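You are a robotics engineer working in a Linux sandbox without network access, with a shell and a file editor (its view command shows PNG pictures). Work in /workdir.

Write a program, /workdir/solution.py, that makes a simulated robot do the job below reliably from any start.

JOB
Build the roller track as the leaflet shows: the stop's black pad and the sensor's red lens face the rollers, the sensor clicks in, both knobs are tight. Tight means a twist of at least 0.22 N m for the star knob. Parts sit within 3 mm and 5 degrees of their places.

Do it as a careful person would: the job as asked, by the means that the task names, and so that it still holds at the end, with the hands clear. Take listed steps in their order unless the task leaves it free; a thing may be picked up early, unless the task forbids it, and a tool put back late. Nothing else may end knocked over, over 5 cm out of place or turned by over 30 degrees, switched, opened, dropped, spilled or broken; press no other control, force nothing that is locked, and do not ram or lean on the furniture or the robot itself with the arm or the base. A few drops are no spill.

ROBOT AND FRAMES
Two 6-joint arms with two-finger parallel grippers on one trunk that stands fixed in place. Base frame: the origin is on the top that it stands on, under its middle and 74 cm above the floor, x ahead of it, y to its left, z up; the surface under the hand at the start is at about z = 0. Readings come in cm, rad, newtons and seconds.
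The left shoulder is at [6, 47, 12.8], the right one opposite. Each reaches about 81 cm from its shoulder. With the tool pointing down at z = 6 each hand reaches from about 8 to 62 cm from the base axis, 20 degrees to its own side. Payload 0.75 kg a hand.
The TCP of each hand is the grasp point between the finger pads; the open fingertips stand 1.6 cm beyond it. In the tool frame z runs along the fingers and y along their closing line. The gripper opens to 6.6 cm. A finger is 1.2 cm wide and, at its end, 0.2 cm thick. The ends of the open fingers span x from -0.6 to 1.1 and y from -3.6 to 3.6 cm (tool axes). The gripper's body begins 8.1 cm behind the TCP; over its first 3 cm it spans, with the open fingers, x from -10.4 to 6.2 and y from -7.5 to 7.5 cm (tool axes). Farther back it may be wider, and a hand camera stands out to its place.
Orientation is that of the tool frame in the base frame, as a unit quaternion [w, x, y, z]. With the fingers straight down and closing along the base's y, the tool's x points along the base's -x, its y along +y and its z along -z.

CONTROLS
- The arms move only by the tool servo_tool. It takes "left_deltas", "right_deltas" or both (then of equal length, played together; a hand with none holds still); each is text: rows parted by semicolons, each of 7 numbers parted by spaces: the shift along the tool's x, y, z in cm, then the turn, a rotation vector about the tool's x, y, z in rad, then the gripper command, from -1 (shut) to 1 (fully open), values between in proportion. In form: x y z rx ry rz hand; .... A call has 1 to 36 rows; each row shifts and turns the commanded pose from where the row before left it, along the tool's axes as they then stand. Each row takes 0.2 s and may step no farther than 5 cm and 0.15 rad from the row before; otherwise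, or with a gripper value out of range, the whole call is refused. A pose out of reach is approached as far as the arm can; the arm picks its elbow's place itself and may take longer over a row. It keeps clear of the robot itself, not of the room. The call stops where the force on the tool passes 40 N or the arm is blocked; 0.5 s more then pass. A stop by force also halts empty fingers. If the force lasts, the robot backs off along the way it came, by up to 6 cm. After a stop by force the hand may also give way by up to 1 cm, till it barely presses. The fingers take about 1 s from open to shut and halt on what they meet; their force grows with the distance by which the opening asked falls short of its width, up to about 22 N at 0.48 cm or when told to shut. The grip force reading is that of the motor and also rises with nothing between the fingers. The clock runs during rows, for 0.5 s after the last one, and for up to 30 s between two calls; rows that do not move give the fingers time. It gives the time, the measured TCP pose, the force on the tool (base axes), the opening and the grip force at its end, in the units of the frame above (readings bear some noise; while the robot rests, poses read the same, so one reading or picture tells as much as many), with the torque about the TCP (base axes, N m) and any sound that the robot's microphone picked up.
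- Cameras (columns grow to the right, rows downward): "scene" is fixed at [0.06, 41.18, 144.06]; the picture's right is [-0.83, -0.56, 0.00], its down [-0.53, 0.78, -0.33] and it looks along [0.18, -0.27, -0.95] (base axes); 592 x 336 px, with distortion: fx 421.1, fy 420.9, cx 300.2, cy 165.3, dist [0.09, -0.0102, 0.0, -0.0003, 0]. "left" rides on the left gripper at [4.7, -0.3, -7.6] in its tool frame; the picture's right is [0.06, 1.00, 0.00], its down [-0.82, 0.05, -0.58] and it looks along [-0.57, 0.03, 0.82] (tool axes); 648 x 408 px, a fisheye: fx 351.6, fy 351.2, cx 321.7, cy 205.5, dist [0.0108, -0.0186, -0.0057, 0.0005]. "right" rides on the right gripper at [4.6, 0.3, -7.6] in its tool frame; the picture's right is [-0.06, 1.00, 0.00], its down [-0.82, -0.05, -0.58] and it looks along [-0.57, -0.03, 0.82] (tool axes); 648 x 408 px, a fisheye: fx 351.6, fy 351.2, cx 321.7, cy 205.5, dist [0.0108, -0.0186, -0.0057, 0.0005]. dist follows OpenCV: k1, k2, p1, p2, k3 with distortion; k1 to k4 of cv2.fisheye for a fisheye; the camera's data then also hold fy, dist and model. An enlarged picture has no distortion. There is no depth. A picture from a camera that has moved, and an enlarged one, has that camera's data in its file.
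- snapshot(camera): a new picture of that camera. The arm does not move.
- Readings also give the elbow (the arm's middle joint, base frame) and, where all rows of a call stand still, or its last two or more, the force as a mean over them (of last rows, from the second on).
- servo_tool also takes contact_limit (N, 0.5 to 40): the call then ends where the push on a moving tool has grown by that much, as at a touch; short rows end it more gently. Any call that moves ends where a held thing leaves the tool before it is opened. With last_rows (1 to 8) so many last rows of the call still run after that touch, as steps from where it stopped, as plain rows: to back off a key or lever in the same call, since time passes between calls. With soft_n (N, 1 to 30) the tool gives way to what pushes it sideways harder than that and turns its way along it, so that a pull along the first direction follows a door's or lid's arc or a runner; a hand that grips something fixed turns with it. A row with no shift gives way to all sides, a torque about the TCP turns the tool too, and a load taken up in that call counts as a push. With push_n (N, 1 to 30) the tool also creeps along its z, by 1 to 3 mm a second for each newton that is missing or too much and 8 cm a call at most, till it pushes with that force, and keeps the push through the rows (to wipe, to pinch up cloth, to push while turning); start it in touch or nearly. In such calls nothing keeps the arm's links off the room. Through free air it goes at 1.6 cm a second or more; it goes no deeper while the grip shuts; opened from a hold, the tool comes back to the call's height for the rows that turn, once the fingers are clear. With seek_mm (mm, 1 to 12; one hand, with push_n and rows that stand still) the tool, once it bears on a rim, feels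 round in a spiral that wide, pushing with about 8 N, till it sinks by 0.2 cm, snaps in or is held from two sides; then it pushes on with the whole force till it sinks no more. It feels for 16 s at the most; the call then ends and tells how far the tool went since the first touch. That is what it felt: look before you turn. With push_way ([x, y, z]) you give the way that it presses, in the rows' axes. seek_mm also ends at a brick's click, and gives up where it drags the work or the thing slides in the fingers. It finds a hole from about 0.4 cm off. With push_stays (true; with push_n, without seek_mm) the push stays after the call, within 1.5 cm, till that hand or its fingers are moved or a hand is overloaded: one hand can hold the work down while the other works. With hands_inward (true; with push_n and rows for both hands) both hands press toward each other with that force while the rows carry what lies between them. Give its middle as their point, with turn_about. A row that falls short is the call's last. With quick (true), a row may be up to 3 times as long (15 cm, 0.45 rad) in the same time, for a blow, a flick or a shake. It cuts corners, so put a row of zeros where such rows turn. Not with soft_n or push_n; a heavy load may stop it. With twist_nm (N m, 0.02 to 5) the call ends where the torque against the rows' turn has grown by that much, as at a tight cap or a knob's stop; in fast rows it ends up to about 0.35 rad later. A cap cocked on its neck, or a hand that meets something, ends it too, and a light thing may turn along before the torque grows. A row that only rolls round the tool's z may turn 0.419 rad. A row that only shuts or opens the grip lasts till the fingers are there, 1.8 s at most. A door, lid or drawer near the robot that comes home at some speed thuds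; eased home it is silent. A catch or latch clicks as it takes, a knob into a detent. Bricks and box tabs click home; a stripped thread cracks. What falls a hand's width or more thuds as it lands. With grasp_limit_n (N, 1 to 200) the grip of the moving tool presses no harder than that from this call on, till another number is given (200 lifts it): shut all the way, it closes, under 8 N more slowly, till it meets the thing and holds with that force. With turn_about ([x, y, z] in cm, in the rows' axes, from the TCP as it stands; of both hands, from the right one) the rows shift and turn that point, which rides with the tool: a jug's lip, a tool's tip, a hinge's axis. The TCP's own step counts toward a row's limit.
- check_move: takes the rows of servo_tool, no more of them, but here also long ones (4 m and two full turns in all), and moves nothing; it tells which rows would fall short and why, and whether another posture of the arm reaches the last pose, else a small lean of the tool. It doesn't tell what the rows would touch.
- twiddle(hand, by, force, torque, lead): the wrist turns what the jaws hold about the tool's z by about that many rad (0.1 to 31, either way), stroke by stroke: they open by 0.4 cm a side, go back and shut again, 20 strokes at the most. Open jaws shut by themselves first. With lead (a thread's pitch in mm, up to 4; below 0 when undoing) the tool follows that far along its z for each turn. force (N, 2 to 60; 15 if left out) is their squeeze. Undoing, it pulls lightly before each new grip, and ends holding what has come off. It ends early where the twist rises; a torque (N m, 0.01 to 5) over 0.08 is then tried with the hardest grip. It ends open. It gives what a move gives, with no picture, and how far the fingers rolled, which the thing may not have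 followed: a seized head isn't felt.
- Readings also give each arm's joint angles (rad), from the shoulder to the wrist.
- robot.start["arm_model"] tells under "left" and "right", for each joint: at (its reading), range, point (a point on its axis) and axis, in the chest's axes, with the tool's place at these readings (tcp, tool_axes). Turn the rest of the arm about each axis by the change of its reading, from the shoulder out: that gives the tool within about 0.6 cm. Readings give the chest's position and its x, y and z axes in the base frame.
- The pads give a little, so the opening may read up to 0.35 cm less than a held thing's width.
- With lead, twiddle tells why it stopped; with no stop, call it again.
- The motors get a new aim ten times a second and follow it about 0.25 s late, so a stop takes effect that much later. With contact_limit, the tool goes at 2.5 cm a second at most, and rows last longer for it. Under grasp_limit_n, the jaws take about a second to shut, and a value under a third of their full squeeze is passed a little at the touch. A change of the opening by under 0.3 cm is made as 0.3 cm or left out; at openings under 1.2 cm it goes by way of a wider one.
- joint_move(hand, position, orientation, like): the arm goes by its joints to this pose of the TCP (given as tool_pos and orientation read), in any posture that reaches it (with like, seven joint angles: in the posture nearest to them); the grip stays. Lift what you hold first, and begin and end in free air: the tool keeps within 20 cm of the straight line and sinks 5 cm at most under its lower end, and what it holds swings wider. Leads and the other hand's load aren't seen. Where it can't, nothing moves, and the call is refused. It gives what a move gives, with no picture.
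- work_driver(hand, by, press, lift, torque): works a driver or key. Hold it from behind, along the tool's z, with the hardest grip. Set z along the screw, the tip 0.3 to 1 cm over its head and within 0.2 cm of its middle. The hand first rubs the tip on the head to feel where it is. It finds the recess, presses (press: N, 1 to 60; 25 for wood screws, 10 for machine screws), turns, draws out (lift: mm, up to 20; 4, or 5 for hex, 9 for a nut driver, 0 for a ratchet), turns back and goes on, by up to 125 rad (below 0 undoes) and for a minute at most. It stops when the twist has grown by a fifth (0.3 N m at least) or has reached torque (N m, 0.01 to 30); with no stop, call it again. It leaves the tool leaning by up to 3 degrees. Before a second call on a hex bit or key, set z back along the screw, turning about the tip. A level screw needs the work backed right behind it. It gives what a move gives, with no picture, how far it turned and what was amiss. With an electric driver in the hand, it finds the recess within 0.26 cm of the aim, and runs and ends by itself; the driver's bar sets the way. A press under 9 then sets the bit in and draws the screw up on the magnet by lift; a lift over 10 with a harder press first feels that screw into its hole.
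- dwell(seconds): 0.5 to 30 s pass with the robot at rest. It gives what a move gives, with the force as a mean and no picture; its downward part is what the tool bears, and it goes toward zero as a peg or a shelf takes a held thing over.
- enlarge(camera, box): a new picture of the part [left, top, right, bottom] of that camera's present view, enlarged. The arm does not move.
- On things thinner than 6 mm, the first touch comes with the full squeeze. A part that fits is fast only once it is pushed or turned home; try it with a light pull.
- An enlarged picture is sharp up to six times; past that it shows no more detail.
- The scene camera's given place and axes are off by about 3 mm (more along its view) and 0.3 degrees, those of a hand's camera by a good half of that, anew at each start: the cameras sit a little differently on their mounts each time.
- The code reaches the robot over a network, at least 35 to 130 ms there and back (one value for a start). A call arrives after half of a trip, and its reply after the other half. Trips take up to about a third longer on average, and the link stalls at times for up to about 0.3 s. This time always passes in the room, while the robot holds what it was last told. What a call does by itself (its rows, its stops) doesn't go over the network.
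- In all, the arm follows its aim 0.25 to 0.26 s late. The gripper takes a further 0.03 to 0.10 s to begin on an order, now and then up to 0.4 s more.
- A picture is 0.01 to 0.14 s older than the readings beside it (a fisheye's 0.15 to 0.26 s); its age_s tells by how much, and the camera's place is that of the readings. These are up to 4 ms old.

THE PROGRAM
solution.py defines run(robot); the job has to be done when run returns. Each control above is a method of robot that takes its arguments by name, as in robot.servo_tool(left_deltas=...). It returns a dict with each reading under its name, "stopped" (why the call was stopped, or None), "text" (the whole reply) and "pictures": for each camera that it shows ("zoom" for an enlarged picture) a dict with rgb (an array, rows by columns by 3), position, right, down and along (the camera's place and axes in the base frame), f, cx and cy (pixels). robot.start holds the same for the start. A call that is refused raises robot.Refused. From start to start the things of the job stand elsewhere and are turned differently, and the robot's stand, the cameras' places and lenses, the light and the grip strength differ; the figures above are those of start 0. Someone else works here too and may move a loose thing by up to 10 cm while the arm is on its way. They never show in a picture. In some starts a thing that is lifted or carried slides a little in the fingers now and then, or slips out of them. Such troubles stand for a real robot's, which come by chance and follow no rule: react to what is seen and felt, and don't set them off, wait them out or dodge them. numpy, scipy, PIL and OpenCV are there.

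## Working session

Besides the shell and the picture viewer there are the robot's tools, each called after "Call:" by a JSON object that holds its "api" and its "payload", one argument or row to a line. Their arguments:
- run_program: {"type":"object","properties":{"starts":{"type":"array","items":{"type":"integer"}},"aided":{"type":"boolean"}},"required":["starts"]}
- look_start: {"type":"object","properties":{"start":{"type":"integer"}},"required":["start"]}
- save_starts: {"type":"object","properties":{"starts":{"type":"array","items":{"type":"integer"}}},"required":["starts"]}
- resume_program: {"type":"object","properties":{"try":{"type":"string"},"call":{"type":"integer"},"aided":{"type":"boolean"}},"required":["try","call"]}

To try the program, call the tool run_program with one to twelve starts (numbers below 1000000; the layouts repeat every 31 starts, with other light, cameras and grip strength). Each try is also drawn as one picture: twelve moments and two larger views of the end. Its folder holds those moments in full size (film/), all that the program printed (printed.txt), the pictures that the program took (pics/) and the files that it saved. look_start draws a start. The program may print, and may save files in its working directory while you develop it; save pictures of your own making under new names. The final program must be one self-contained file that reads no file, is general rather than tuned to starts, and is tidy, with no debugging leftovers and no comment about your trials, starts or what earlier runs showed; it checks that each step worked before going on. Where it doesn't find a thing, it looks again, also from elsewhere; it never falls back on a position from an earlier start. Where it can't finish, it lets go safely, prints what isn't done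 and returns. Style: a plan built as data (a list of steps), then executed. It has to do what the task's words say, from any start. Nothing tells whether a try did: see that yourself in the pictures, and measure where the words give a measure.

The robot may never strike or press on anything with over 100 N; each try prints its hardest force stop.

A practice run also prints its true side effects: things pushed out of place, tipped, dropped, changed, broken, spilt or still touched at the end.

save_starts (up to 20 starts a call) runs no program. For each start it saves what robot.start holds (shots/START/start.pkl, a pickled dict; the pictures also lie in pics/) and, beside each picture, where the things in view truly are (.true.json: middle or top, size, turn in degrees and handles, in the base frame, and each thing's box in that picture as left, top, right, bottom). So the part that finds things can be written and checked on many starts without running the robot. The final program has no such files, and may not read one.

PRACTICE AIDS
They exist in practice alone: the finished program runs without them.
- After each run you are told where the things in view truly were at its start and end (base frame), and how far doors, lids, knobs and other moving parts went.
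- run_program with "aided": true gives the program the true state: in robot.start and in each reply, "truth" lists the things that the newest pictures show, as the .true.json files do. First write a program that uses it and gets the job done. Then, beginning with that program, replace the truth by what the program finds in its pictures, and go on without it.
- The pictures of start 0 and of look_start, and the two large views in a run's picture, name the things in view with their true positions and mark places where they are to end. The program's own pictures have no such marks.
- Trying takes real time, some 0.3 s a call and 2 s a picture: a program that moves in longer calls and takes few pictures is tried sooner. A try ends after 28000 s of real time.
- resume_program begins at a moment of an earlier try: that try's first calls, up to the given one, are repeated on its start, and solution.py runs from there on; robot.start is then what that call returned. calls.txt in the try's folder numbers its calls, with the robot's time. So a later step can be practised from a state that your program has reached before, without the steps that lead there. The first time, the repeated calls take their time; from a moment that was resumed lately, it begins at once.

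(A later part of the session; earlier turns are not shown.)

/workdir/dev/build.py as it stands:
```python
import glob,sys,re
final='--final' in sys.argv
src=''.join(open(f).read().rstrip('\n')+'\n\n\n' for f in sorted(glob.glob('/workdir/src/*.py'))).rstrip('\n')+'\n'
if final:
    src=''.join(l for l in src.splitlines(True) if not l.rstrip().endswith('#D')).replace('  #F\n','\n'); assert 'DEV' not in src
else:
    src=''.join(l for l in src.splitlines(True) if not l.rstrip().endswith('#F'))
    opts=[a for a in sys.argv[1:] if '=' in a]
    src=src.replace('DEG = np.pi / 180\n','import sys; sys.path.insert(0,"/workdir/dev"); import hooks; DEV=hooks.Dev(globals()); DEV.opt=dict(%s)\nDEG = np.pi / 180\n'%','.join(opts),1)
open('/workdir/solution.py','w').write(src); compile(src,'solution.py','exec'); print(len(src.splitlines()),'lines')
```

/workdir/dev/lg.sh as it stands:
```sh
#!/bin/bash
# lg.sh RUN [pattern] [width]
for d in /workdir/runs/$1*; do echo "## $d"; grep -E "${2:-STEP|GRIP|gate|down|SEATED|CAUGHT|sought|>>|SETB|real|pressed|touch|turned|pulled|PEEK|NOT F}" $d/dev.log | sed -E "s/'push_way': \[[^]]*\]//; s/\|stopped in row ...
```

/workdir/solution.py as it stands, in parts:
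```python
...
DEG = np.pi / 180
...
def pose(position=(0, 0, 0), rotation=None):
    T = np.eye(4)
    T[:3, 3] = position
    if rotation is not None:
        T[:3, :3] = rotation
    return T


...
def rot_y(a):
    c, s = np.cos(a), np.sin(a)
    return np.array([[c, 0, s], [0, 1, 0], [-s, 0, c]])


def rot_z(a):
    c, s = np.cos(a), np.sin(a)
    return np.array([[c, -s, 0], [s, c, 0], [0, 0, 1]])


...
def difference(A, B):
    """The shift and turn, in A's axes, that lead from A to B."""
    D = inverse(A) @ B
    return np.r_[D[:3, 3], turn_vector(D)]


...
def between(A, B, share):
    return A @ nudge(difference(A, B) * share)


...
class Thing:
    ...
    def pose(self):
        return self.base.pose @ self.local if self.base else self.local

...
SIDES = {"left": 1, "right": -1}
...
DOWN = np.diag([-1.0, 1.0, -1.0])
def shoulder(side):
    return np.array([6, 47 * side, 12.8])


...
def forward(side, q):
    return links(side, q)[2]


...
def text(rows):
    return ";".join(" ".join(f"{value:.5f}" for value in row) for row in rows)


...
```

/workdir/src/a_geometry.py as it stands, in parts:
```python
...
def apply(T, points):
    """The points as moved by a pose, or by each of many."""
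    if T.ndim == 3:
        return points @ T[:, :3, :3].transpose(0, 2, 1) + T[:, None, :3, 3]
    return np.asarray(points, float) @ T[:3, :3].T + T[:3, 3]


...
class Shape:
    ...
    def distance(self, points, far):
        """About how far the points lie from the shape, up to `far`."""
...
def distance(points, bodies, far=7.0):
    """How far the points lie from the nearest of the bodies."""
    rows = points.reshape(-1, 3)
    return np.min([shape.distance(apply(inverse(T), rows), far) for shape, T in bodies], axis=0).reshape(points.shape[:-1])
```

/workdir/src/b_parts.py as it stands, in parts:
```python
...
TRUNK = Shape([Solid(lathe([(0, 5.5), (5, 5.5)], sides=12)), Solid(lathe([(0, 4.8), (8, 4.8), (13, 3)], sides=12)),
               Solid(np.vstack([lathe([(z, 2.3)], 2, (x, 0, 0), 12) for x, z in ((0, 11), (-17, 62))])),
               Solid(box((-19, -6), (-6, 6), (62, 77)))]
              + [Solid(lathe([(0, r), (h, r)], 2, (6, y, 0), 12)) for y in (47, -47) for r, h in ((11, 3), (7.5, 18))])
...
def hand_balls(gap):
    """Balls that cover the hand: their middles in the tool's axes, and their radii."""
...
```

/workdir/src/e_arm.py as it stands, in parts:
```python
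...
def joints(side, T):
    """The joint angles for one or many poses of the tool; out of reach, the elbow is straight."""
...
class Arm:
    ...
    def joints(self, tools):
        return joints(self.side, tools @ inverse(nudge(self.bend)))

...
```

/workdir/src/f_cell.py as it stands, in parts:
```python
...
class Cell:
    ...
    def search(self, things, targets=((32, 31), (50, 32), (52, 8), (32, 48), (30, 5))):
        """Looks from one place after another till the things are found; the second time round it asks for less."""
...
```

```bash
cd /workdir && dev/lg.sh 024_start5 'STEP.* [1-9]$|SETB|CAUGHT|STRAY|real|NOT F|leant|heard|SEATED' 170; n=$(grep -n "not seen in the fingers" runs/024_start5/dev.log | head -1 | cut -d: -f1); sed -n "$((n-32)),$((n+40))p" runs/024_start5/dev.log | cut -c1-220
```

```text
## /workdir/runs/024_start5
79|169 real 150s cpu 21s pics 31
109|220 SEATED? steel roller [0.04 0.02 0.1 ] [-11.46  -0.02   3.37]
138|270 SEATED? steel roller [0.01 0.04 0.21] [-6.89 -0.04  3.2 ]
170|326 SEATED? steel roller [0.02 0.04 0.09] [-2.28  0.04  3.32]
200|378 SEATED? steel roller [0.04 0.03 0.17] [ 2.27 -0.03  3.24]
231|429 SEATED? brake roller [0.04 0.01 0.1 ] [ 6.93 -0.01  3.31]
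267|493 SEATED? brake roller [0.06 0.03 0.04] [11.55  0.03  3.37]
287|538 STRAY end stop 0.61 -> 0.75, 210.5 -> 215.0
297|552 CAUGHT
306|564 STRAY end stop 0.87 -> 0.97, 175.0 -> 222.6
306|564 SEATED? end stop [0.3  0.29 2.06] [16.31  0.2   2.43]
307|564 SEATED? end stop [0.31 0.31 2.  ] [16.31  0.27  2.46]
308|564 SEATED? end stop [0.32 0.21 1.54] [16.3   0.15  2.18]
308|564 SETBACK the end stop does not lie in its place
308|564 ==== STEP end stop in its slot 1
339|613 SEATED? end stop [0.05 0.07 0.24] [16.29 -0.06  1.58]
393|739 STRAY sensor 0.75 -> 0.94, 72.3 -> 85.7
430|806 SEATED? sensor [0.01 0.04 0.1 ] [13.69 14.06  2.3 ]
442|825   >> servo_tool {} None heard: snap
447|831 STRAY sensor 0.85 -> 0.91, 131.3 -> 135.8
447|831 SEATED? sensor [0.18 0.03 0.22] [13.88 14.08  2.38]
484|892 SEATED? guide rail [0.04 0.05 0.39] [ 0.04 11.37  4.32]
502|931 STRAY frame 0.78 -> 0.84, 95.7 -> 103.2
507|936 STRAY frame 0.52 -> 0.68, 95.2 -> 105.0
513|942 STRAY frame 0.47 -> 0.96, 2.0 -> 49.6
535|973 SEATED? guide rail [0.01 0.05 0.3 ] [  0.01 -11.35   4.27]
560|1024 SETBACK the star knob is not seen in the fingers
560|1024 ==== STEP star knob 1 tight 1
692|1251 SEATED? star knob [0.01 0.   0.  ] [ 0.01 11.39  5.67]
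792|1424 SEATED? star knob [0.01 0.02 0.  ] [  0.01 -11.41   5.67]
793|1432 real 1249s cpu 147s pics 172
514|942 inhand [0.27 0.01 1.69] [ -0.11 179.54  -0.54] sd [0.03 0.02 0.04 0.25 0.1  0.12]
514|942 plan guide rail [('right', 108, '0', [21.0, -6.0]), ('right', 108, '0', [19.0, -4.0])]
514|942 travel right [19.1  -3.47 10.04] routes [-0.03 -0.03  0.15] 1.94 2.09
517|950 fit#122  right  x0.6 guide rail m0.98 n163 d0.01/0.1 e[-0.42 -0.15 -0.07] ; frame m0.87 n3 d0.05/0.1 e[-0.4   0.04 -0.01]
518|950 fit#123  scene z x0.2 guide rail m0.00 n0 d0.01/0.0 e[-0.42 -0.14 -0.06] ; frame m0.97 n13 d0.03/0.0 e[-0.42  0.04 -0.02]
519|950 fit#124  left z x1.6 guide rail m0.96 n202 d0.03/0.1 e[-0.42 -0.04 -0.06] ; frame m0.74 n230 d0.08/0.0 e[-0.42  0.02 -0.02]
519|950 inhand [0.26 0.01 1.7 ] [ -0.11 179.56  -0.63] sd [0.03 0.02 0.04 0.22 0.1  0.12]
525|959 settled 0.07
526|961 gate 2.32 [-0.01 -0.05  1.58 -0.14 -0.17  0.13] [ 0.6 -0.5  0.9]
527|962 gate 1.21 [-0.06 -0.02  0.49 -0.02 -0.07 -0.04] [0.3 0.1 0.9]
528|964 down [-0.04  0.   -0.05  0.   -0.05 -0.01] [0.9 1.  7.9]
532|970 travel right [18.92 -3.44 14.91] routes [0.5] 2.50 2.50
535|973 fit#125  right  x1.1 guide rail m0.95 n129 d0.20/0.6 e[-0.41 -0.09 -0.07] ; frame m0.89 n79 d0.11/0.1 e[-0.4  -0.01 -0.02]
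535|973 SEATED? guide rail [0.01 0.05 0.3 ] [  0.01 -11.35   4.27]
535|973 ==== STEP star knob 1 tight 0
535|973 plan star knob [('left', 3, '0', [36.0, 36.0]), ('left', 3, '0', [12.0, 7.0]), ('right', 46, '0', [12.0, 7.0]), ('right', 46, '0', [42.0, -5.0])]
535|973 travel right [ 33. -45.  22.] routes [0.5] 2.50 2.50
536|979 travel left [36.01 36.18 13.68] routes [0.5] 2.50 2.50
539|983 sort star knob ['23.2/0.97', '19.4/0.96', '19.8/0.96']
539|983 fit#126  left  x1.3 cradle m0.68 n336 d0.14/0.2 e[-0.35 -0.06  0.  ] ; star knob m0.98 n41 d0.08/0.3 e[-0.39 -0.02 -0.05]
540|985 travel left [35.97 36.22  5.48] routes [0.15] 2.50 1.47
543|988 fit#127  left  x1.2 cradle m0.88 n276 d0.11/0.1 e[-0.45  0.01 -0.01] ; star knob m0.97 n67 d0.05/0.1 e[-0.43  0.02 -0.05]
543|988 settled 0.10
544|990 settled 0.04
546|992 fit#128  left  x0.9 cradle m0.92 n182 d0.05/0.1 e[-0.38 -0.05  0.01] ; star knob m0.96 n85 d0.03/0.0 e[-0.4   0.02 -0.06]
547|993 GRIP star knob 3.24 [ 0.01  0.03  0.02  0.04 -0.09 -0.65]
549|997 plan star knob [('left', 84, '0', [36.0, 36.0]), ('left', 84, '0', [12.0, 7.0]), ('right', 46, '0', [12.0, 7.0]), ('right', 46, '0', [42.0, -5.0])]
549|997 travel left [12.02  7.03  5.7 ] routes [-2.36 -1.72  0.15] 2.50 1.83
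552|1005 fit#129  left  x1.3 star knob m0.30 n84 d0.18/0.8 e[-0.39 -0.09 -0.03] ; frame m0.66 n32 d0.09/0.0 e[-0.41 -0.08 -0.02]
553|1005 fit#130  scene z x3.0 star knob m0.00 n0 d0.26/0.1 e[-0.43 -0.09 -0.05] ; frame m0.89 n25 d0.30/0.1 e[-0.38 -0.09 -0.01]
553|1005 inhand [-0.04  0.    2.7 ] [155.87  89.99   0.06] sd [0.15 0.25 0.28 2.5  1.66 0.7 ]
553|1005 travel left [44.99 44.03  4.05] routes [-2.89 -2.34  0.15] 1.49 1.35
560|1024 SETBACK the star knob is not seen in the fingers
560|1024 ==== STEP star knob 1 tight 1
560|1024 travel left [41.62 44.55 22.94] routes [0.5] 2.50 2.50
563|1029 sweep left star knob 0.82 [45.   43.95  0.  ]
564|1029 sort star knob ['66.3/0.87', '66.0/0.87', '63.3/0.87']
564|1029 fit#131  left z x0.8 star knob m0.87 n141 d0.13/9.6 e[-0.4  -0.05 -0.05]
564|1029 travel left [42.71 36.48 16.46] routes [0.5] 2.50 2.50
567|1036 sort star knob ['19.2/0.98', '0.9/0.43', '1.1/0.44']
567|1036 fit#132  left  x0.2 star knob m0.98 n33 d0.02/0.1 e[-0.41  0.03 -0.14]
567|1036 plan star knob [('left', 35, '2', [17.0, 34.0]), ('left', 35, '1', [12.0, 5.0]), ('right', 46, '0', [12.0, 5.0]), ('right', 46, '0', [42.0, -5.0])]
567|1036 travel left [19.48 32.53 13.4 ] routes [0.5] 2.50 2.50
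570|1044 sort star knob ['21.8/0.96', '18.0/0.94', '18.1/0.94']
570|1044 fit#133  left  x0.4 cradle m0.66 n267 d0.09/0.1 e[-0.36 -0.08  0.01] ; star knob m0.96 n39 d0.02/0.2 e[-0.46 -0.02 -0.05]
571|1046 travel left [18.32 33.23  5.37] routes [0.15] 2.50 1.44
574|1049 fit#134  left  x1.1 cradle m0.51 n182 d0.08/0.1 e[-0.44 -0.04  0.01] ; star knob m0.96 n66 d0.07/0.2 e[-0.46 -0.01 -0.05]
574|1049 settled 0.05
575|1052 settled 0.14
577|1053 fit#135  left  x1.1 cradle m0.61 n126 d0.07/0.1 e[-0.37 -0.02  0.02] ; star knob m0.90 n85 d0.03/0.2 e[-0.42 -0.01 -0.06]
578|1055 GRIP star knob 3.24 [ 0.06 -0.11  0.03  0.08  0.34  0.21]
580|1058 plan star knob [('left', 84, '0', [17.0, 34.0]), ('left', 84, '1', [12.0, 5.0]), ('right', 46, '0', [12.0, 5.0]), ('right', 46, '0', [42.0, -5.0])]
580|1058 travel left [12.26  4.55  5.68] routes [-0.06  0.35] 2.50 2.35
583|1065 fit#136  left  x1.5 star knob m0.68 n86 d0.10/1.3 e[-0.38  0.02 -0.07] ; frame m0.72 n42 d0.15/0.1 e[-0.31 -0.09 -0.01]
584|1065 fit#137  scene z x0.0 star knob m0.00 n0 d0.00/0.0 e[-0.31 -0.11 -0.1 ] ; frame m0.00 n0 d0.00/0.0 e[-0.3  -0.03 -0.01]
584|1065 inhand [-0.31  0.    2.71] [ 82.77 143.1   11.88] sd [0.03 0.04 0.05 0.88 0.73 0.48]
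585|1067 settled 0.15
590|1075 plan star knob [('right', 46, '0', [12.0, 5.0]), ('right', 46, '0', [42.0, -5.0])]
590|1075 travel left [33. 45. 22.] routes [-1.94 -0.13  0.15] 1.12 2.50
591|1082 travel right [12.    5.   13.68] routes [0.5] 2.50 2.50
594|1090 sort star knob ['21.3/0.92', '17.7/0.88', '17.5/0.88']
594|1090 fit#138  right  x1.5 frame m0.89 n36 d0.12/0.1 e[-0.3  -0.03 -0.01] ; star knob m0.93 n41 d0.13/0.1 e[-0.3  -0.2  -0.05]
595|1093 travel right [12.06  5.12  5.48] routes [0.15] 2.50 1.47
598|1096 fit#139  right  x2.0 frame m0.94 n44 d0.10/0.0 e[-0.32 -0.05 -0.01] ; star knob m0.93 n66 d0.13/0.5 e[-0.24 -0.08 -0.05]
598|1096 settled 0.19
599|1098 settled 0.03
601|1099 fit#140  right  x1.7 frame m0.67 n27 d0.06/0.0 e[-0.34 -0.05 -0.  ] ; star knob m0.89 n83 d0.08/0.1 e[-0.28 -0.12 -0.06]
602|1101 GRIP star knob 3.24 [ 0.02  0.17  0.18 -0.3   0.01 -0.11]
604|1104 plan star knob [('right', 84, '0', [12.0, 5.0]), ('right', 84, '0', [42.0, -5.0])]
604|1104 travel right [41.87 -5.37 11.14] routes [-2.64 -1.79  0.15] 2.47 2.05
607|1111 fit#141  right  x0.9 star knob m0.71 n83 d0.15/0.2 e[-0.35  0.01  0.  ] ; frame m0.86 n104 d0.05/0.1 e[-0.34 -0.04  0.  ]
608|1111 fit#142  scene z x0.6 star knob m0.65 n2 d0.04/0.0 e[-0.42  0.07  0.02] ; frame m0.95 n33 d0.05/0.0 e[-0.38 -0.06  0.01]
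609|1111 fit#143  left z x1.2 star knob m0.60 n62 d0.10/0.4 e[-0.42  0.08  0.04] ; frame m0.81 n82 d0.09/0.1 e[-0.39 -0.05  0.  ]
```

```bash
cd /workdir && awk -F'|' '$1>=186 && $1<=215' runs/024_start4/dev.log | cut -c1-230 | head -40; echo ...; awk -F'|' '$1>=510 && $1<=560' runs/024_start4/dev.log | cut -c1-230 | head -50; dev/lg.sh 024_start4 'stroke|twist|pulled|turned|touch' | tail -42
```

```text
186|339 settled 0.08
188|340 fit#49  right  x0.5 cradle m0.96 n132 d0.02/0.0 e[ 0.11 -0.11  0.01] ; steel roller m0.91 n133 d0.02/0.0 e[ 0.03 -0.13 -0.02]
189|342 GRIP steel roller 2.23 [0.1  0.09 0.1  0.1  0.13 0.08]
191|345   >> servo_tool {} stopped in row 5 (right hand): the held thing left the tool; the commanded pose is now the measured one stopped in row 5 (right hand): the held thing left the tool; the commanded pose is now the measured
191|345 SETBACK the steel roller has slipped out
191|345 ==== STEP steel roller in slot 4 1
194|349 travel right [ 33.2  -43.55  23.02] routes [0.5] 2.50 2.50
197|353 shade 1.57
198|353 fit#50  right z x1.6 steel roller m0.81 n235 d0.33/0.3 e[-0.03 -0.09 -0.  ]
198|353 travel right [ 36.83 -51.07  17.5 ] routes [0.5] 2.50 2.50
201|359 fit#51  right  x0.9 steel roller m0.65 n116 d0.09/0.1 e[ 0.3  -0.09 -0.02]
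201|359 plan steel roller [('right', 146, '0', [37.0, -43.0]), ('right', 146, '0', [27.0, -5.0])]
201|359 travel right [ 37.24 -43.02  13.95] routes [0.5] 2.50 2.50
204|365 fit#52  right  x1.2 cradle m0.92 n150 d0.06/0.3 e[ 0.17 -0.15  0.  ] ; steel roller m0.87 n103 d0.07/0.2 e[ 0.31 -0.13 -0.02]
204|365 shade 1.45
205|367 travel right [ 37.16 -43.     5.75] routes [0.15] 2.50 1.61
208|370 fit#53  right  x0.8 cradle m0.96 n165 d0.03/0.1 e[ 0.2  -0.13  0.01] ; steel roller m0.90 n131 d0.03/0.1 e[ 0.25 -0.12 -0.03]
208|370 settled 0.02
211|374 settled 0.10
213|375 fit#54  right  x0.6 cradle m0.95 n133 d0.04/0.0 e[ 0.18 -0.11  0.01] ; steel roller m0.88 n133 d0.04/0.0 e[ 0.23 -0.1  -0.04]
214|376 GRIP steel roller 2.23 [ 0.17  0.01 -0.07 -0.01  0.34 -0.14]
...
510|858 fit#117  left  x0.5 guide rail m0.99 n158 d0.02/0.0 e[ 0.05  0.02 -0.02]
511|859 GRIP guide rail 1.96 [ 0.15  0.11  0.12  0.12  0.25 -0.07]
513|862 plan guide rail [('left', 108, '0', [54.0, 15.0]), ('left', 108, '0', [26.0, 6.0])]
513|862 travel left [25.35  6.03 10.28] routes [-3.08 -2.19  0.15] 2.50 2.09
514|864   >> servo_tool {} stopped in row 6 (left hand): the held thing left the tool; the commanded pose is now the measured one stopped in row 6 (left hand): the held thing left the tool; the commanded pose is now the measured o
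514|864 SETBACK the guide rail has slipped out
514|864 ==== STEP guide rail 2 on its pins 1
517|868 travel left [47.66 19.65 22.09] routes [0.5] 2.50 2.50
520|876 sweep left guide rail 0.85 [51.73 15.17  0.  ]
521|876 fit#118  left z x0.3 guide rail m0.99 n427 d0.21/0.5 e[-0.07 -0.03 -0.02]
521|876 travel left [44.44 12.05 16.02] routes [0.5] 2.50 2.50
524|882 fit#119  left  x1.0 guide rail m0.98 n204 d0.08/0.1 e[ 0.09 -0.02 -0.14]
524|882 plan guide rail [('left', 9, '0', [52.0, 15.0]), ('left', 9, '0', [26.0, 6.0])]
524|882 travel left [51.87 14.84 12.79] routes [0.5] 2.50 2.50
527|890 fit#120  left  x0.4 guide rail m0.97 n119 d0.10/0.0 e[ 0.07 -0.05 -0.15]
528|892 travel left [51.83 14.81  4.61] routes [0.15] 2.50 1.75
531|894 fit#121  left  x0.5 guide rail m0.98 n157 d0.03/0.1 e[-0.01 -0.09 -0.14]
531|894 settled 0.17
532|896 settled 0.11
534|897 fit#122  left  x0.4 guide rail m0.99 n162 d0.03/0.0 e[-0.   -0.1  -0.12]
535|899 GRIP guide rail 1.96 [ 0.02  0.08 -0.06  0.01 -0.2   0.19]
537|902 plan guide rail [('left', 108, '0', [52.0, 15.0]), ('left', 108, '0', [26.0, 6.0])]
537|902 travel left [25.47  6.07 10.51] routes [-0.88 -0.06  0.15] 2.50 2.09
540|910 STRAY frame 0.74 -> 0.90, 94.2 -> 119.1
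540|910 fit#123  left  x0.8 guide rail m0.97 n163 d0.06/0.1 e[ 0.02 -0.06 -0.03] ; frame m0.90 n53 d0.86/0.3 e[ 0.05 -0.02  0.04]
541|910 fit#124  scene z x5.4 guide rail m0.96 n149 d0.22/0.3 e[ 0.06 -0.04 -0.01] ; frame m0.82 n246 d0.72/0.4 e[-0.8   0.16  0.04]
542|910 STRAY guide rail 0.81 -> 0.89, 116.2 -> 293.7
542|910 fit#125  right z x3.1 guide rail m0.89 n338 d0.40/0.8 e[ 0.09 -0.1  -0.1 ] ; frame m0.83 n315 d0.34/0.2 e[-0.23  0.24  0.09]
542|910 inhand [ 0.1  -0.01  1.66] [-179.01    0.24   -0.29] sd [0.05 0.02 0.05 0.28 0.14 0.14]
547|919 settled 0.07
548|921 gate 2.32 [ 0.04 -0.16  2.43 -0.74 -0.07 -0.1 ] [-0.7  1.9 13.5]
548|921 CAUGHT
549|940   >> servo_tool {'push_n': 8, 'push_way': [-0.0012, -0.0268, 0.9996], 'seek_mm': 3} None the left tool went since the first touch: [0.0, 0.01, -0.03]
549|940 sought [ 0.01 -0.29  0.16 -1.46 -0.34  0.31] [ 3.3 -8.2  6.5]
549|940 gate 1.21 [ 0.01 -0.29  0.16 -1.46 -0.34  0.31] [ 3.3 -8.2  6.5]
549|940 down [ 0.01 -0.29  0.16 -1.46 -0.34  0.31] [ 3.3 -8.2  6.5]
554|947 travel left [25.1   6.73 13.29] routes [0.15] 1.85 2.50
557|950 fit#126  left  x3.5 guide rail m0.98 n189 d0.37/1.2 e[-0.04  0.12  0.1 ] ; frame m0.91 n72 d0.40/0.2 e[-0.18  0.16  0.08]
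557|950 SEATED? guide rail [0.03 0.06 0.19] [ -0.02 -11.4    4.13]
557|950 ==== STEP star knob 1 tight 0
557|950 plan star knob [('left', 5, '0', [39.0, 42.0]), ('left', 5, '0', [11.0, 8.0]), ('right', 43, '0', [11.0, 8.0]), ('right', 43, '0', [33.0, -16.0])]
557|950 travel left [38.69 41.62 13.68] routes [0.5] 2.50 2.50
560|958 sort star knob ['22.7/0.96', '18.9/0.94', '18.8/0.93']
560|958 fit#127  left  x0.7 star knob m0.96 n41 d0.24/0.2 e[ 0.19 -0.18 -0.05]
## /workdir/runs/024_start4
422|709   >> servo_tool {'push_n': 8, , 'seek_mm': 3} stopped in row 2 (right hand): it sank and bears again, or is held from two sides the right tool went since the first touch: [-0.03, -0.01, -0.93]
490|824   >> servo_tool {'push_n': 8, , 'seek_mm': 3} stopped in row 2 (right hand): it sank and bears again, or is held from two sides the right tool went since the first touch: [-0.03, -0.11, -2.04]
549|940   >> servo_tool {'push_n': 8, , 'seek_mm': 3} None the left tool went since the first touch: [0.0, 0.01, -0.03]
605|1035 touch [-0.07  0.14  0.76  0.45 -0.03 -0.13] [2.  2.5 9.6]
606|1041 turned [ -0.11   0.18   0.64  -0.96  -0.5  120.4 ] [ 1.6 -0.1  8.3]
607|1042 pulled [  3.9   1.8 -13.7] rise 0.02
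615|1058 stroke 4.18 total 8.4 [-1.  -1.3 -0.6] [ 0.12 -0.23  0.06] gap 3.28
623|1071 stroke 4.18 total 12.6 [ 2.9  3.8 -1.1] [-0.06 -0.13  0.09] gap 3.28
631|1084 stroke 4.18 total 16.7 [-2.7 -2.7 -0.1] [ 0.28 -0.17  0.09] gap 3.28
638|1096 stroke 4.18 total 20.9 [ 4.1  1.3 -0.1] [-0.03 -0.28  0.1 ] gap 3.28
646|1108 stroke 4.18 total 25.1 [-0.8 -1.7  1.3] [-0.2   0.31  0.11] gap 3.28
653|1121 stroke 4.18 total 29.3 [3.2 1.9 0.2] [ 0.09 -0.37  0.1 ] gap 3.28
662|1142   >> servo_tool {'twist_nm': 0.15} stopped in row 31 (right hand): the torque grew by the amount asked stopped in row 31 (right hand): the torque grew by the amount asked; the commanded pose is now the
662|1142 stroke 3.58 total 32.8 [1.4 2.9 2.1] [-0.37  0.22 -0.25] gap 3.28
663|1143 twist 0.22
664|1144 twist 0.26
665|1146 twist 0.35
666|1147 twist 0.29
667|1148 twist 0.37
668|1149 twist 0.39
669|1150 twist 0.45
705|1207 touch [-0.04 -0.01  0.7  -0.2   0.24 -0.07] [ 1.  -0.2  8.2]
706|1213 turned [ -0.    -0.02   0.56   0.75   0.92 120.16] [-0.3  0.   8.3]
707|1214 pulled [ 1.4 -0.4 -9.6] rise 0.01
715|1229 stroke 4.18 total 8.4 [-2.9  4.3  0.2] [-0.24 -0.01  0.1 ] gap 3.28
724|1244 stroke 4.18 total 12.6 [-3.4  7.2  0.6] [-0.33 -0.1   0.08] gap 3.28
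733|1259 stroke 4.18 total 16.7 [ 1.  -1.7 -0.2] [-0.4   0.06  0.13] gap 3.28
742|1273 stroke 4.19 total 20.9 [-4.3  6.4  0.4] [-0.32 -0.02  0.06] gap 3.28
749|1286 stroke 4.18 total 25.1 [ 0.6 -4.3 -0.1] [0.1  0.11 0.07] gap 3.28
758|1300 stroke 4.17 total 29.3 [-0.7  2.5  3. ] [-0.42  0.05  0.12] gap 3.28
765|1317   >> servo_tool {'twist_nm': 0.15} stopped in row 31 (left hand): the torque grew by the amount asked stopped in row 31 (left hand): the torque grew by the amount asked; the commanded pose is now the m
765|1317 stroke 3.55 total 32.8 [ 2.  -3.1  3.6] [ 0.42  0.2  -0.25] gap 3.28
766|1318 twist 0.28
767|1319 twist 0.30
768|1320 twist 0.29
769|1321 twist 0.30
770|1322 twist 0.34
771|1324 twist 0.39
772|1325 twist 0.42
```

```bash
cd /workdir && cat > /tmp/probe_tail.py <<'E'

def run(robot):
    import pickle
    out=[]
    for name,side in SIDES.items():
        q=np.delete(robot.start[name+'_joint angles'],2); T0=forward(side,q)
        for az in (0,-35):
          for tilt in (0,-20,20):
            for yaw in range(-150,151,30):
                if name=='right' and (tilt or az): continue
                d=rot_z(az*side*DEG)[:,0]
                R=rot_z(az*side*DEG)@rot_y(-tilt*DEG)@rot_z(yaw*DEG)@DOWN
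                Ts=[pose(shoulder(side)*(1,1,0)+d*r+(0,0,2.7),R) for r in np.arange(30,7,-1.0)]
                mid=pose(shoulder(side)*(1,1,0)+d*32+(0,0,15),rot_z(az*side*DEG)@DOWN)
                P=[T0,mid,between(mid,Ts[0],0.5)]+Ts
                rows=[np.r_[difference(A,B),1] for A,B in zip(P,P[1:])]
                r=robot.check_move(**{name+'_deltas':text(rows)})
                out.append((name,az,tilt,yaw,P,r['text']))
                print(name,az,tilt,yaw,r['text'][:260].replace('\n',' '))
    pickle.dump(out,open('probe.pkl','wb'))
E
python3 dev/build.py >/dev/null && cat /tmp/probe_tail.py >> solution.py; grep -hE " gate | down " runs/02[14]_*/dev.log | awk '{print}' | sed -E 's/^[0-9]+\|[0-9]+ //' | python3 -c "
import sys,re,collections,numpy as np
D=collections.defaultdict(list)
for l in sys.stdin:
    v=[float(x) for x in re.findall(r'-?\d+\.?\d*',l)]
    if l.startswith('gate'): D[v[0]].append((round(v[3]-max(v[0]-.7,-.1),2),v[-1]))
    else: D['down'].append((v[2],v[-1]))
for k,v in D.items():
    v=sorted(v); print(k,len(v),'low',v[:2],'high',v[-14:], 'maxF among low', max(f for h,f in v if h<0.2))
"
```

```text
Traceback (most recent call last):
  File "<string>", line 7, in <module>
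    else: D['down'].append((v[2],v[-1]))
                            ~^^^
IndexError: list index out of range
```

Call:
{"api": "run_program", "payload": {
  "starts": [0],
  "aided": true
}}

```text
start 0: the program ran to its end; ended at 4 s after 77 calls; force stops 0; side effects: none; picture: runs/025_start0/film.png
truly, at the start (base frame, cm): track frame middle [28.9, 3.7, 3.2], turned -82.0 degrees; steel roller middle [34.7, 38.3, 2.2], turned -90.0 degrees; steel roller middle [27.3, -21.6, 2.2], turned -93.0 degrees; steel roller middle [34.8, 27.1, 2.2], turned -90.0 degrees; steel roller middle [26.7, -32.8, 2.2], turned -93.0 degrees; brake roller middle [34.7, 32.7, 2.2], turned -90.0 degrees; brake roller middle [27.0, -27.2, 2.2], turned -93.0 degrees; end stop middle [35.2, -46.7, 2.5], turned -100.0 degrees; guide rail middle [51.5, 26.4, 0.8], turned 87.0 degrees; guide rail middle [56.5, -8.9, 0.8], turned -91.0 degrees; star knob middle [34.2, 46.4, 1.3], turned -68.0 degrees; star knob middle [30.8, 53.0, 1.3], turned -79.0 degrees; photo sensor middle [65.7, -26.2, 1.0], turned -32.0 degrees; roller cradle middle [27.0, -27.3, 1.3], turned -93.0 degrees; roller cradle middle [34.7, 32.6, 1.3], turned -90.0 degrees; leaflet middle [69.5, 3.7, 13.3], turned -90.0 degrees
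truly, at the end (base frame, cm): track frame middle [28.9, 3.7, 3.2], turned -82.0 degrees; steel roller middle [34.7, 38.3, 2.2], turned -90.0 degrees; steel roller middle [27.3, -21.6, 2.2], turned -93.0 degrees; steel roller middle [34.8, 27.1, 2.2], turned -90.0 degrees; steel roller middle [26.7, -32.8, 2.2], turned -93.0 degrees; brake roller middle [34.7, 32.7, 2.2], turned -90.0 degrees; brake roller middle [27.0, -27.2, 2.2], turned -93.0 degrees; end stop middle [35.2, -46.7, 2.5], turned -100.0 degrees; guide rail middle [51.5, 26.4, 0.8], turned 87.0 degrees; guide rail middle [56.5, -8.9, 0.8], turned -91.0 degrees; star knob middle [34.2, 46.4, 1.3], turned -68.0 degrees; star knob middle [30.8, 53.0, 1.3], turned -79.0 degrees; photo sensor middle [65.7, -26.2, 1.0], turned -32.0 degrees; roller cradle middle [27.0, -27.3, 1.3], turned -93.0 degrees; roller cradle middle [34.7, 32.6, 1.3], turned -90.0 degrees; leaflet middle [69.5, 3.7, 13.3], turned -90.0 degrees
se from here)
left -35 20 150 left hand would fall short: row 11, 12, 13, 14, 15, 16, 17, 18, 19, 20, 21, 22, 23, 24, 25 (row 11: the arm would meet the robot's body; short by 0.5 cm and 0.0 rad; no clear posture reaches the last pose from here)
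right 0 0 -150 right hand would fall short: row 18, 19, 20, 21, 22, 23, 24, 25 (row 18: the arm would meet the robot's body; short by 1.0 cm and 0.0 rad; no clear posture reaches the last pose from here)
right 0 0 -120 right hand would fall short: row 17, 18, 19, 20, 21, 22, 23, 24, 25 (row 17: the arm would meet the robot's body; short by 1.2 cm and 0.0 rad; no clear posture reaches the last pose from here)
right 0 0 -90 right hand would fall short: row 17, 18, 19, 20, 21, 22, 23, 24, 25 (row 17: the arm would meet the robot's body; short by 1.0 cm and 0.0 rad; no clear posture reaches the last pose from here)
right 0 0 -60 right hand would fall short: row 17, 18, 19, 20, 21, 22, 23, 24, 25 (row 17: the arm would meet the robot's body; short by 1.2 cm and 0.0 rad; no clear posture reaches the last pose from here)
right 0 0 -30 right hand would fall short: row 17, 18, 19, 20, 21, 22, 23, 24, 25 (row 17: the arm would meet the robot's body; short by 0.4 cm and 0.0 rad; no clear posture reaches the last pose from here)
right 0 0 0 right hand would fall short: row 20, 21, 22, 23, 24, 25 (row 20: the arm would meet the robot's body; short by 0.6 cm and 0.0 rad; no clear posture reaches the last pose from here)
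right 0 0 30 right hand would fall short: row 18, 19, 20, 21, 22, 23, 24, 25 (row 18: the arm would meet the robot's body; short by 1.2 cm and 0.0 rad; no clear posture reaches the last pose from here)
right 0 0 60 right hand would fall short: row 17, 18, 19, 20, 21, 22, 23, 24, 25 (row 17: the arm would meet the robot's body; short by 1.1 cm and 0.0 rad; no clear posture reaches the last pose from here)
right 0 0 90 right hand would fall short: row 17, 18, 19, 20, 21, 22, 23, 24, 25 (row 17: the arm would meet the robot's body; short by 1.0 cm and 0.0 rad; no clear posture reaches the last pose from here)
right 0 0 120 right hand would fall short: row 17, 18, 19, 20, 21, 22, 23, 24, 25 (row 17: the arm would meet the robot's body; short by 1.2 cm and 0.0 rad; no clear posture reaches the last pose from here)
right 0 0 150 right hand would fall short: row 17, 18, 19, 20, 21, 22, 23, 24, 25 (row 17: the arm would meet the robot's body; short by 0.4 cm and 0.0 rad; no clear posture reaches the last pose from here)
```

```bash
cd /workdir && cat > dev/t_probe.py <<'E'
exec(open('/workdir/dev/ld.py').read())
import re
out=pickle.load(open('/workdir/runs/025_start0/probe.pkl','rb'))
pts,r=hand_balls(6.6)
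for name,az,tilt,yaw,P,txt in out:
    m=re.search(r'\(row (\d+): ([^;]*); short by ([\d.]+)',txt)
    if not m: print(name,az,tilt,yaw,'none'); continue
    k=int(m.group(1)); T=P[k]; side=SIDES[name]; q=joints(side,P[k-1]); 
    cl=lambda T:(distance(apply(T,pts),[(TRUNK,pose())],8.5)-r).min()
    print(name,az,tilt,yaw,'row',k,'rad',33-k,m.group(2)[:26],m.group(3),'model ok %.1f bad %.1f'%(cl(P[k-1]),cl(T)),q)
E
python3 dev/t_probe.py | awk 'NR<=44'; grep -hE "^[0-9]+\|[0-9]+ (gate|down) " runs/02[14]_*/dev.log | sed -E 's/^[0-9]+\|[0-9]+ //' | python3 -c "
import sys,re,collections,numpy as np
D=collections.defaultdict(list)
for l in sys.stdin:
    v=[float(x) for x in re.findall(r'-?\d+\.?\d*',l)]
    if l.startswith('gate'): D[v[0]].append((round(v[3]-max(v[0]-.7,-.1),2),v[-1]))
    else: D['down'].append((v[2],v[-1]))
for k,v in D.items():
    v=sorted(v); print(k,len(v),'low',v[:2],'high',v[-12:], 'maxF among low', max(f for h,f in v if h<0.2))
"
```

```text
left 0 0 -150 row 17 rad 16 the arm would meet the rob 0.4 model ok -0.2 bad -1.1 [-0.   -0.37  2.68 -0.    0.83 -2.62]
left 0 0 -120 row 17 rad 16 the arm would meet the rob 1.3 model ok 1.5 bad 0.5 [-0.   -0.37  2.68 -0.    0.83 -2.09]
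left 0 0 -90 row 17 rad 16 the arm would meet the rob 1.0 model ok 1.5 bad 0.5 [-0.   -0.37  2.68 -0.    0.83 -1.57]
left 0 0 -60 row 17 rad 16 the arm would meet the rob 1.2 model ok 0.4 bad -0.6 [-0.   -0.37  2.68 -0.    0.83 -1.05]
left 0 0 -30 row 18 rad 15 the arm would meet the rob 1.1 model ok 0.3 bad -0.6 [-0.   -0.41  2.71 -0.    0.84 -0.52]
left 0 0 0 row 20 rad 13 the arm would meet the rob 0.6 model ok -1.8 bad -2.8 [-0.   -0.49  2.77 -0.    0.87 -0.  ]
left 0 0 30 row 17 rad 16 the arm would meet the rob 0.4 model ok 1.2 bad 0.3 [-0.   -0.37  2.68 -0.    0.83  0.52]
left 0 0 60 row 17 rad 16 the arm would meet the rob 1.2 model ok 0.4 bad -0.6 [-0.   -0.37  2.68 -0.    0.83  1.05]
left 0 0 90 row 17 rad 16 the arm would meet the rob 1.0 model ok 1.5 bad 0.5 [-0.   -0.37  2.68 -0.    0.83  1.57]
left 0 0 120 row 17 rad 16 the arm would meet the rob 1.2 model ok 1.5 bad 0.5 [-0.   -0.37  2.68 -0.    0.83  2.09]
left 0 0 150 row 18 rad 15 the arm would meet the rob 1.0 model ok -1.1 bad -2.0 [-0.   -0.41  2.71 -0.    0.84  2.62]
left 0 -20 -150 row 20 rad 13 the arm would meet the rob 1.1 model ok 0.3 bad -0.5 [-0.   -0.19  2.58 -0.    1.1  -2.62]
left 0 -20 -120 row 19 rad 14 the arm would meet the rob 1.1 model ok 1.0 bad -0.0 [-0.   -0.15  2.54 -0.    1.1  -2.09]
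left 0 -20 -90 row 19 rad 14 the arm would meet the rob 1.2 model ok 0.5 bad -0.4 [-0.   -0.15  2.54 -0.    1.1  -1.57]
left 0 -20 -60 row 19 rad 14 the arm would meet the rob 1.0 model ok 0.5 bad -0.4 [-0.   -0.15  2.54 -0.    1.1  -1.05]
left 0 -20 -30 row 20 rad 13 the arm would meet the rob 0.7 model ok 0.4 bad -0.5 [-0.   -0.19  2.58 -0.    1.1  -0.52]
left 0 -20 0 row 22 rad 11 the arm would meet the rob 0.9 model ok -0.7 bad -1.7 [-0.   -0.25  2.64 -0.    1.1  -0.  ]
left 0 -20 30 row 20 rad 13 the arm would meet the rob 1.1 model ok 0.4 bad -0.5 [-0.   -0.19  2.58 -0.    1.1   0.52]
left 0 -20 60 row 19 rad 14 the arm would meet the rob 1.1 model ok 0.5 bad -0.4 [-0.   -0.15  2.54 -0.    1.1   1.05]
left 0 -20 90 row 19 rad 14 the arm would meet the rob 1.2 model ok 0.5 bad -0.4 [-0.   -0.15  2.54 -0.    1.1   1.57]
left 0 -20 120 row 19 rad 14 the arm would meet the rob 1.1 model ok 1.0 bad -0.0 [-0.   -0.15  2.54 -0.    1.1   2.09]
left 0 -20 150 row 20 rad 13 the arm would meet the rob 0.7 model ok 0.3 bad -0.5 [-0.   -0.19  2.58 -0.    1.1   2.62]
left 0 20 -150 row 11 rad 22 the arm would meet the rob 1.0 model ok 1.6 bad 0.7 [-0.   -0.35  2.72 -0.    0.42 -2.62]
left 0 20 -120 row 13 rad 20 the arm would meet the rob 0.9 model ok 1.9 bad 0.9 [-0.   -0.44  2.78 -0.    0.44 -2.09]
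left 0 20 -90 row 13 rad 20 the arm would meet the rob 1.0 model ok 1.4 bad 0.8 [-0.   -0.44  2.78 -0.    0.44 -1.57]
left 0 20 -60 row 13 rad 20 the arm would meet the rob 0.5 model ok 0.8 bad -0.2 [-0.   -0.44  2.78 -0.    0.44 -1.05]
left 0 20 -30 row 15 rad 18 the arm would meet the rob 1.2 model ok -0.2 bad -1.1 [-0.   -0.53  2.84 -0.    0.48 -0.52]
left 0 20 0 row 15 rad 18 the arm would meet the rob 1.2 model ok 0.5 bad -0.3 [-0.   -0.53  2.84 -0.    0.48 -0.  ]
left 0 20 30 row 16 rad 17 the arm would meet the rob 1.2 model ok -1.1 bad -2.0 [-0.   -0.58  2.87 -0.    0.51  0.52]
left 0 20 60 row 13 rad 20 the arm would meet the rob 0.8 model ok 0.8 bad -0.2 [-0.   -0.44  2.78 -0.    0.44  1.05]
left 0 20 90 row 13 rad 20 the arm would meet the rob 1.0 model ok 1.4 bad 0.8 [-0.   -0.44  2.78 -0.    0.44  1.57]
left 0 20 120 row 13 rad 20 the arm would meet the rob 0.6 model ok 1.9 bad 0.9 [-0.   -0.44  2.78 -0.    0.44  2.09]
left 0 20 150 row 10 rad 23 the arm would meet the rob 0.6 model ok 2.5 bad 1.6 [-0.   -0.31  2.69 -0.    0.41  2.62]
left -35 0 -150 row 18 rad 15 the arm would meet the rob 0.9 model ok -1.0 bad -1.9 [ 0.61 -0.41  2.71 -0.    0.84 -2.62]
left -35 0 -120 row 16 rad 17 the arm would meet the rob 1.0 model ok 2.5 bad 1.5 [ 0.61 -0.33  2.65 -0.    0.82 -2.09]
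left -35 0 -90 row 16 rad 17 the arm would meet the rob 0.5 model ok 2.4 bad 1.5 [ 0.61 -0.33  2.65 -0.    0.82 -1.57]
left -35 0 -60 row 16 rad 17 the arm would meet the rob 1.0 model ok 1.5 bad 0.5 [ 0.61 -0.33  2.65 -0.    0.82 -1.05]
left -35 0 -30 row 18 rad 15 the arm would meet the rob 0.8 model ok 0.4 bad -0.5 [ 0.61 -0.41  2.71 -0.    0.84 -0.52]
left -35 0 0 row 21 rad 12 the arm would meet the rob 1.1 model ok -2.7 bad -3.7 [ 0.61 -0.54  2.79 -0.    0.89 -0.  ]
left -35 0 30 row 18 rad 15 the arm would meet the rob 1.1 model ok 0.1 bad -0.7 [ 0.61 -0.41  2.71 -0.    0.84  0.52]
left -35 0 60 row 16 rad 17 the arm would meet the rob 1.0 model ok 1.3 bad 0.3 [ 0.61 -0.33  2.65 -0.    0.82  1.05]
left -35 0 90 row 16 rad 17 the arm would meet the rob 0.5 model ok 2.2 bad 1.4 [ 0.61 -0.33  2.65 -0.    0.82  1.57]
left -35 0 120 row 16 rad 17 the arm would meet the rob 1.0 model ok 2.4 bad 1.4 [ 0.61 -0.33  2.65 -0.    0.82  2.09]
left -35 0 150 row 18 rad 15 the arm would meet the rob 0.9 model ok -1.2 bad -2.0 [ 0.61 -0.41  2.71 -0.    0.84  2.62]
1.05 70 low [(-0.34, 0.5), (-0.3, 1.7)] high [(0.05, 0.0), (0.07, 2.6), (0.1, -1.0), (0.1, 0.0), (0.12, 0.5), (0.14, 0.4), (0.15, 1.3), (0.23, 2.6), (0.37, 0.7), (0.39, 5.8), (0.62, 11.2), (0.65, 5.6)] maxF among low 6.0
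down 106 low [(-0.3, -0.9), (-0.2, 4.2)] high [(0.2, 6.0), (0.21, 11.4), (0.23, 5.9), (0.25, 1.9), (0.42, 12.7), (0.61, 16.5), (0.62, 20.0), (0.68, 22.4), (0.69, 4.6), (0.73, 12.7), (0.8, 18.9), (0.91, 8.0)] maxF among low 11.1
2.65 14 low [(-0.38, -0.7), (-0.31, 0.4)] high [(-0.09, -1.1), (-0.08, 0.8), (-0.05, 0.2), (-0.01, 2.7), (0.02, 0.1), (0.02, 0.2), (0.04, -0.3), (0.07, 0.6), (0.08, 0.8), (0.09, 1.3), (0.11, 1.5), (0.14, 1.2)] maxF among low 2.7
1.15 14 low [(-0.49, 2.9), (-0.2, 0.0)] high [(-0.09, 0.0), (-0.02, 0.4), (0.0, -0.2), (0.01, -0.3), (0.04, -0.3), (0.04, -0.1), (0.08, 1.0), (0.18, 6.8), (0.25, 8.2), (0.27, 4.6), (0.37, 9.5), (0.79, 16.9)] maxF among low 6.8
1.2 11 low [(-0.26, -0.4), (-0.19, 1.8)] high [(-0.26, -0.4), (-0.19, 1.8), (-0.19, 1.9), (-0.05, 1.5), (0.01, 1.9), (0.02, 2.5), (0.03, 1.4), (0.05, 2.3), (0.12, 1.8), (0.47, 8.4), (0.49, 14.5)] maxF among low 2.5
2.32 16 low [(-0.62, 0.3), (-0.51, -1.3)] high [(-0.04, 0.9), (-0.01, 0.0), (0.05, 1.0), (0.05, 1.3), (0.06, 1.3), (0.09, 1.7), (0.1, 1.1), (0.14, 1.2), (0.6, 11.3), (0.64, 11.9), (0.81, 13.5), (0.83, 10.7)] maxF among low 1.7
1.21 16 low [(-0.55, -0.9), (-0.38, -0.3)] high [(-0.29, 0.2), (-0.16, -1.1), (-0.12, 1.0), (-0.06, 2.1), (-0.03, 1.2), (-0.02, 0.9), (0.02, 1.0), (0.03, 1.2), (0.03, 1.5), (0.07, 1.6), (0.11, 0.6), (0.13, 1.2)] maxF among low 6.5
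```

```bash
cd /workdir && for d in runs/02[14]_*; do python3 - $d <<'E'
import sys,re
L=open(sys.argv[1]+'/dev.log').read().split('\n')
for i,l in enumerate(L):
    m=re.match(r'\d+\|\d+ down \[(.*?)\]',l)
    if m and float(m.group(1).split()[2])>0.18:
        s=[x for x in L[i:i+12] if 'SEATED' in x or 'SETB' in x][:1]
        g=[x for x in L[i-6:i] if re.search(' (gate|sought) ',x)][-2:]
        print(sys.argv[1][5:],'|',' ; '.join(x.split(' ',1)[1][:75] for x in g),'|',l.split(' ',1)[1],'|',s[0].split(' ',1)[1] if s else '')
E
done | cut -c1-330
```

```text
024_start0 | gate 1.2 [-0.02  0.05  0.31  0.27  0.05 -0.03] [3.4 1.9 1.8] | down [-0.06  0.05  0.2   0.24  0.3  -0.05] [-3.  -3.4  6. ] | SEATED? sensor [0.04 0.02 0.09] [13.67 14.1   2.28]
024_start1 | gate 1.05 [-0.06  0.09  0.39  0.21  0.08  0.02] [-0.9  0.2  6. ] | down [-0.04  0.02  0.42 -0.08  0.05  0.02] [-1.8  1.7 12.7] | SEATED? steel roller [0.03 0.   0.1 ] [-11.47   0.     3.33]
024_start1 | gate 1.05 [0.02 0.02 0.32 0.11 0.01 0.11] [-0.3 -0.6  0.4] | down [ 0.02 -0.05  0.21 -0.09 -0.06 -0.02] [-0.1  0.5 11.4] | SEATED? steel roller [0.06 0.02 0.2 ] [-2.29 -0.02  3.28]
024_start1 | gate 1.05 [-0.04 -0.03  0.33  0.21  0.4   0.02] [-1.1  1.1 -1.4] | down [ 0.02 -0.1   0.25 -0.05  0.21  0.03] [ 1.8 -2.6  1.9] | SEATED? brake roller [0.06 0.06 0.21] [11.54 -0.06  3.26]
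024_start1 | gate 1.2 [ 0.17 -0.09  0.97 -0.35 -0.37  0.15] [-3.4  2.2  8.4] ; sought [-0.02  0.18  0.91 -0.88 -0.27 -1.05] [-2.6  1.   8. ] | down [-0.02  0.18  0.91 -0.88 -0.27 -1.05] [-2.6  1.   8. ] | SEATED? sensor [0.46 0.24 2.96] [13.28 13.92 -0.61]
024_start15 | gate 2.65 [-0.1  -0.02  2.06  0.22  0.48  0.1 ] [0.6 0.5 1.5] ; gate 1.15 [-0.03 -0.03  0.7   0.29  0.21  0.53] [-2.2 -1.1  8.2] | down [-0.06 -0.03  0.68  0.35  0.62  0.33] [-4.3 -5.9 22.4] | SEATED? end stop [0.19 0.08 0.73] [16.33  0.07  1.85]
024_start2 | gate 2.65 [-0.07 -0.01  1.99  0.12  0.3   0.03] [ 1.3  0.2 -0.3] ; gate 1.15 [ 0.06 -0.09  0.63  0.15  0.09  0.18] [-1.3 -2.6  6.8] | down [ 0.06 -0.09  0.61  0.13  0.13  0.14] [-2.6 -3.7 16.5] | SEATED? end stop [0.06 0.08 0.21] [16.32  0.08  1.5 ]
024_start3 | gate 1.05 [-0.14 -0.12  0.74 -0.05  0.32  0.07] [-2.4 -0.5  5.8] | down [-0.14 -0.13  0.73  0.02  0.52  0.06] [-2.9 -1.6 12.7] | SEATED? steel roller [0.03 0.01 0.1 ] [-2.28 -0.01  3.37]
024_start4 | gate 2.65 [ 0.07 -0.03  1.94  0.03  0.09  0.07] [-0.7 -2.   2.7] ; gate 1.15 [ 0.15 -0.23  0.82 -0.14  0.16  0.3 ] [-0.9  0.2  9.5] | down [ 0.14 -0.28  0.8  -0.59  0.36  0.35] [-2.8 -2.7 18.9] | SEATED? end stop [0.39 0.08 1.35] [16.16  0.    2.62]
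024_start5 | gate 1.05 [0.13 0.03 0.27 0.19 0.15 0.21] [-1.6  3.3  1.2] | down [ 0.19  0.04  0.23  0.18 -0.14  0.17] [-1.4  3.1  5.9] | SEATED? brake roller [0.06 0.03 0.04] [11.55  0.03  3.37]
024_start5 | gate 1.15 [-0.16  0.13  1.24  0.43  0.43  0.4 ] [-4.6 -5.4 16.9] ; sought [-0.14  0.    0.69  1.36  0.16  0.1 ] [-0.5 -0.7  4.6] | down [-0.14  0.    0.69  1.36  0.16  0.1 ] [-0.5 -0.7  4.6] | SEATED? end stop [0.3  0.29 2.06] [16.31  0.2   2.43]
024_start5 | gate 2.65 [-0.09  0.03  1.97  0.21 -0.05  0.14] [-0.3  0.3  0.2] ; gate 1.15 [ 0.03  0.01  0.72  0.01 -0.12  0.05] [-1.7 -0.4  4.6] | down [-0.02  0.    0.62  0.12  0.04 -0.04] [-3.9 -4.8 20. ] | SEATED? end stop [0.05 0.07 0.24] [16.29 -0.06  1.58]
```

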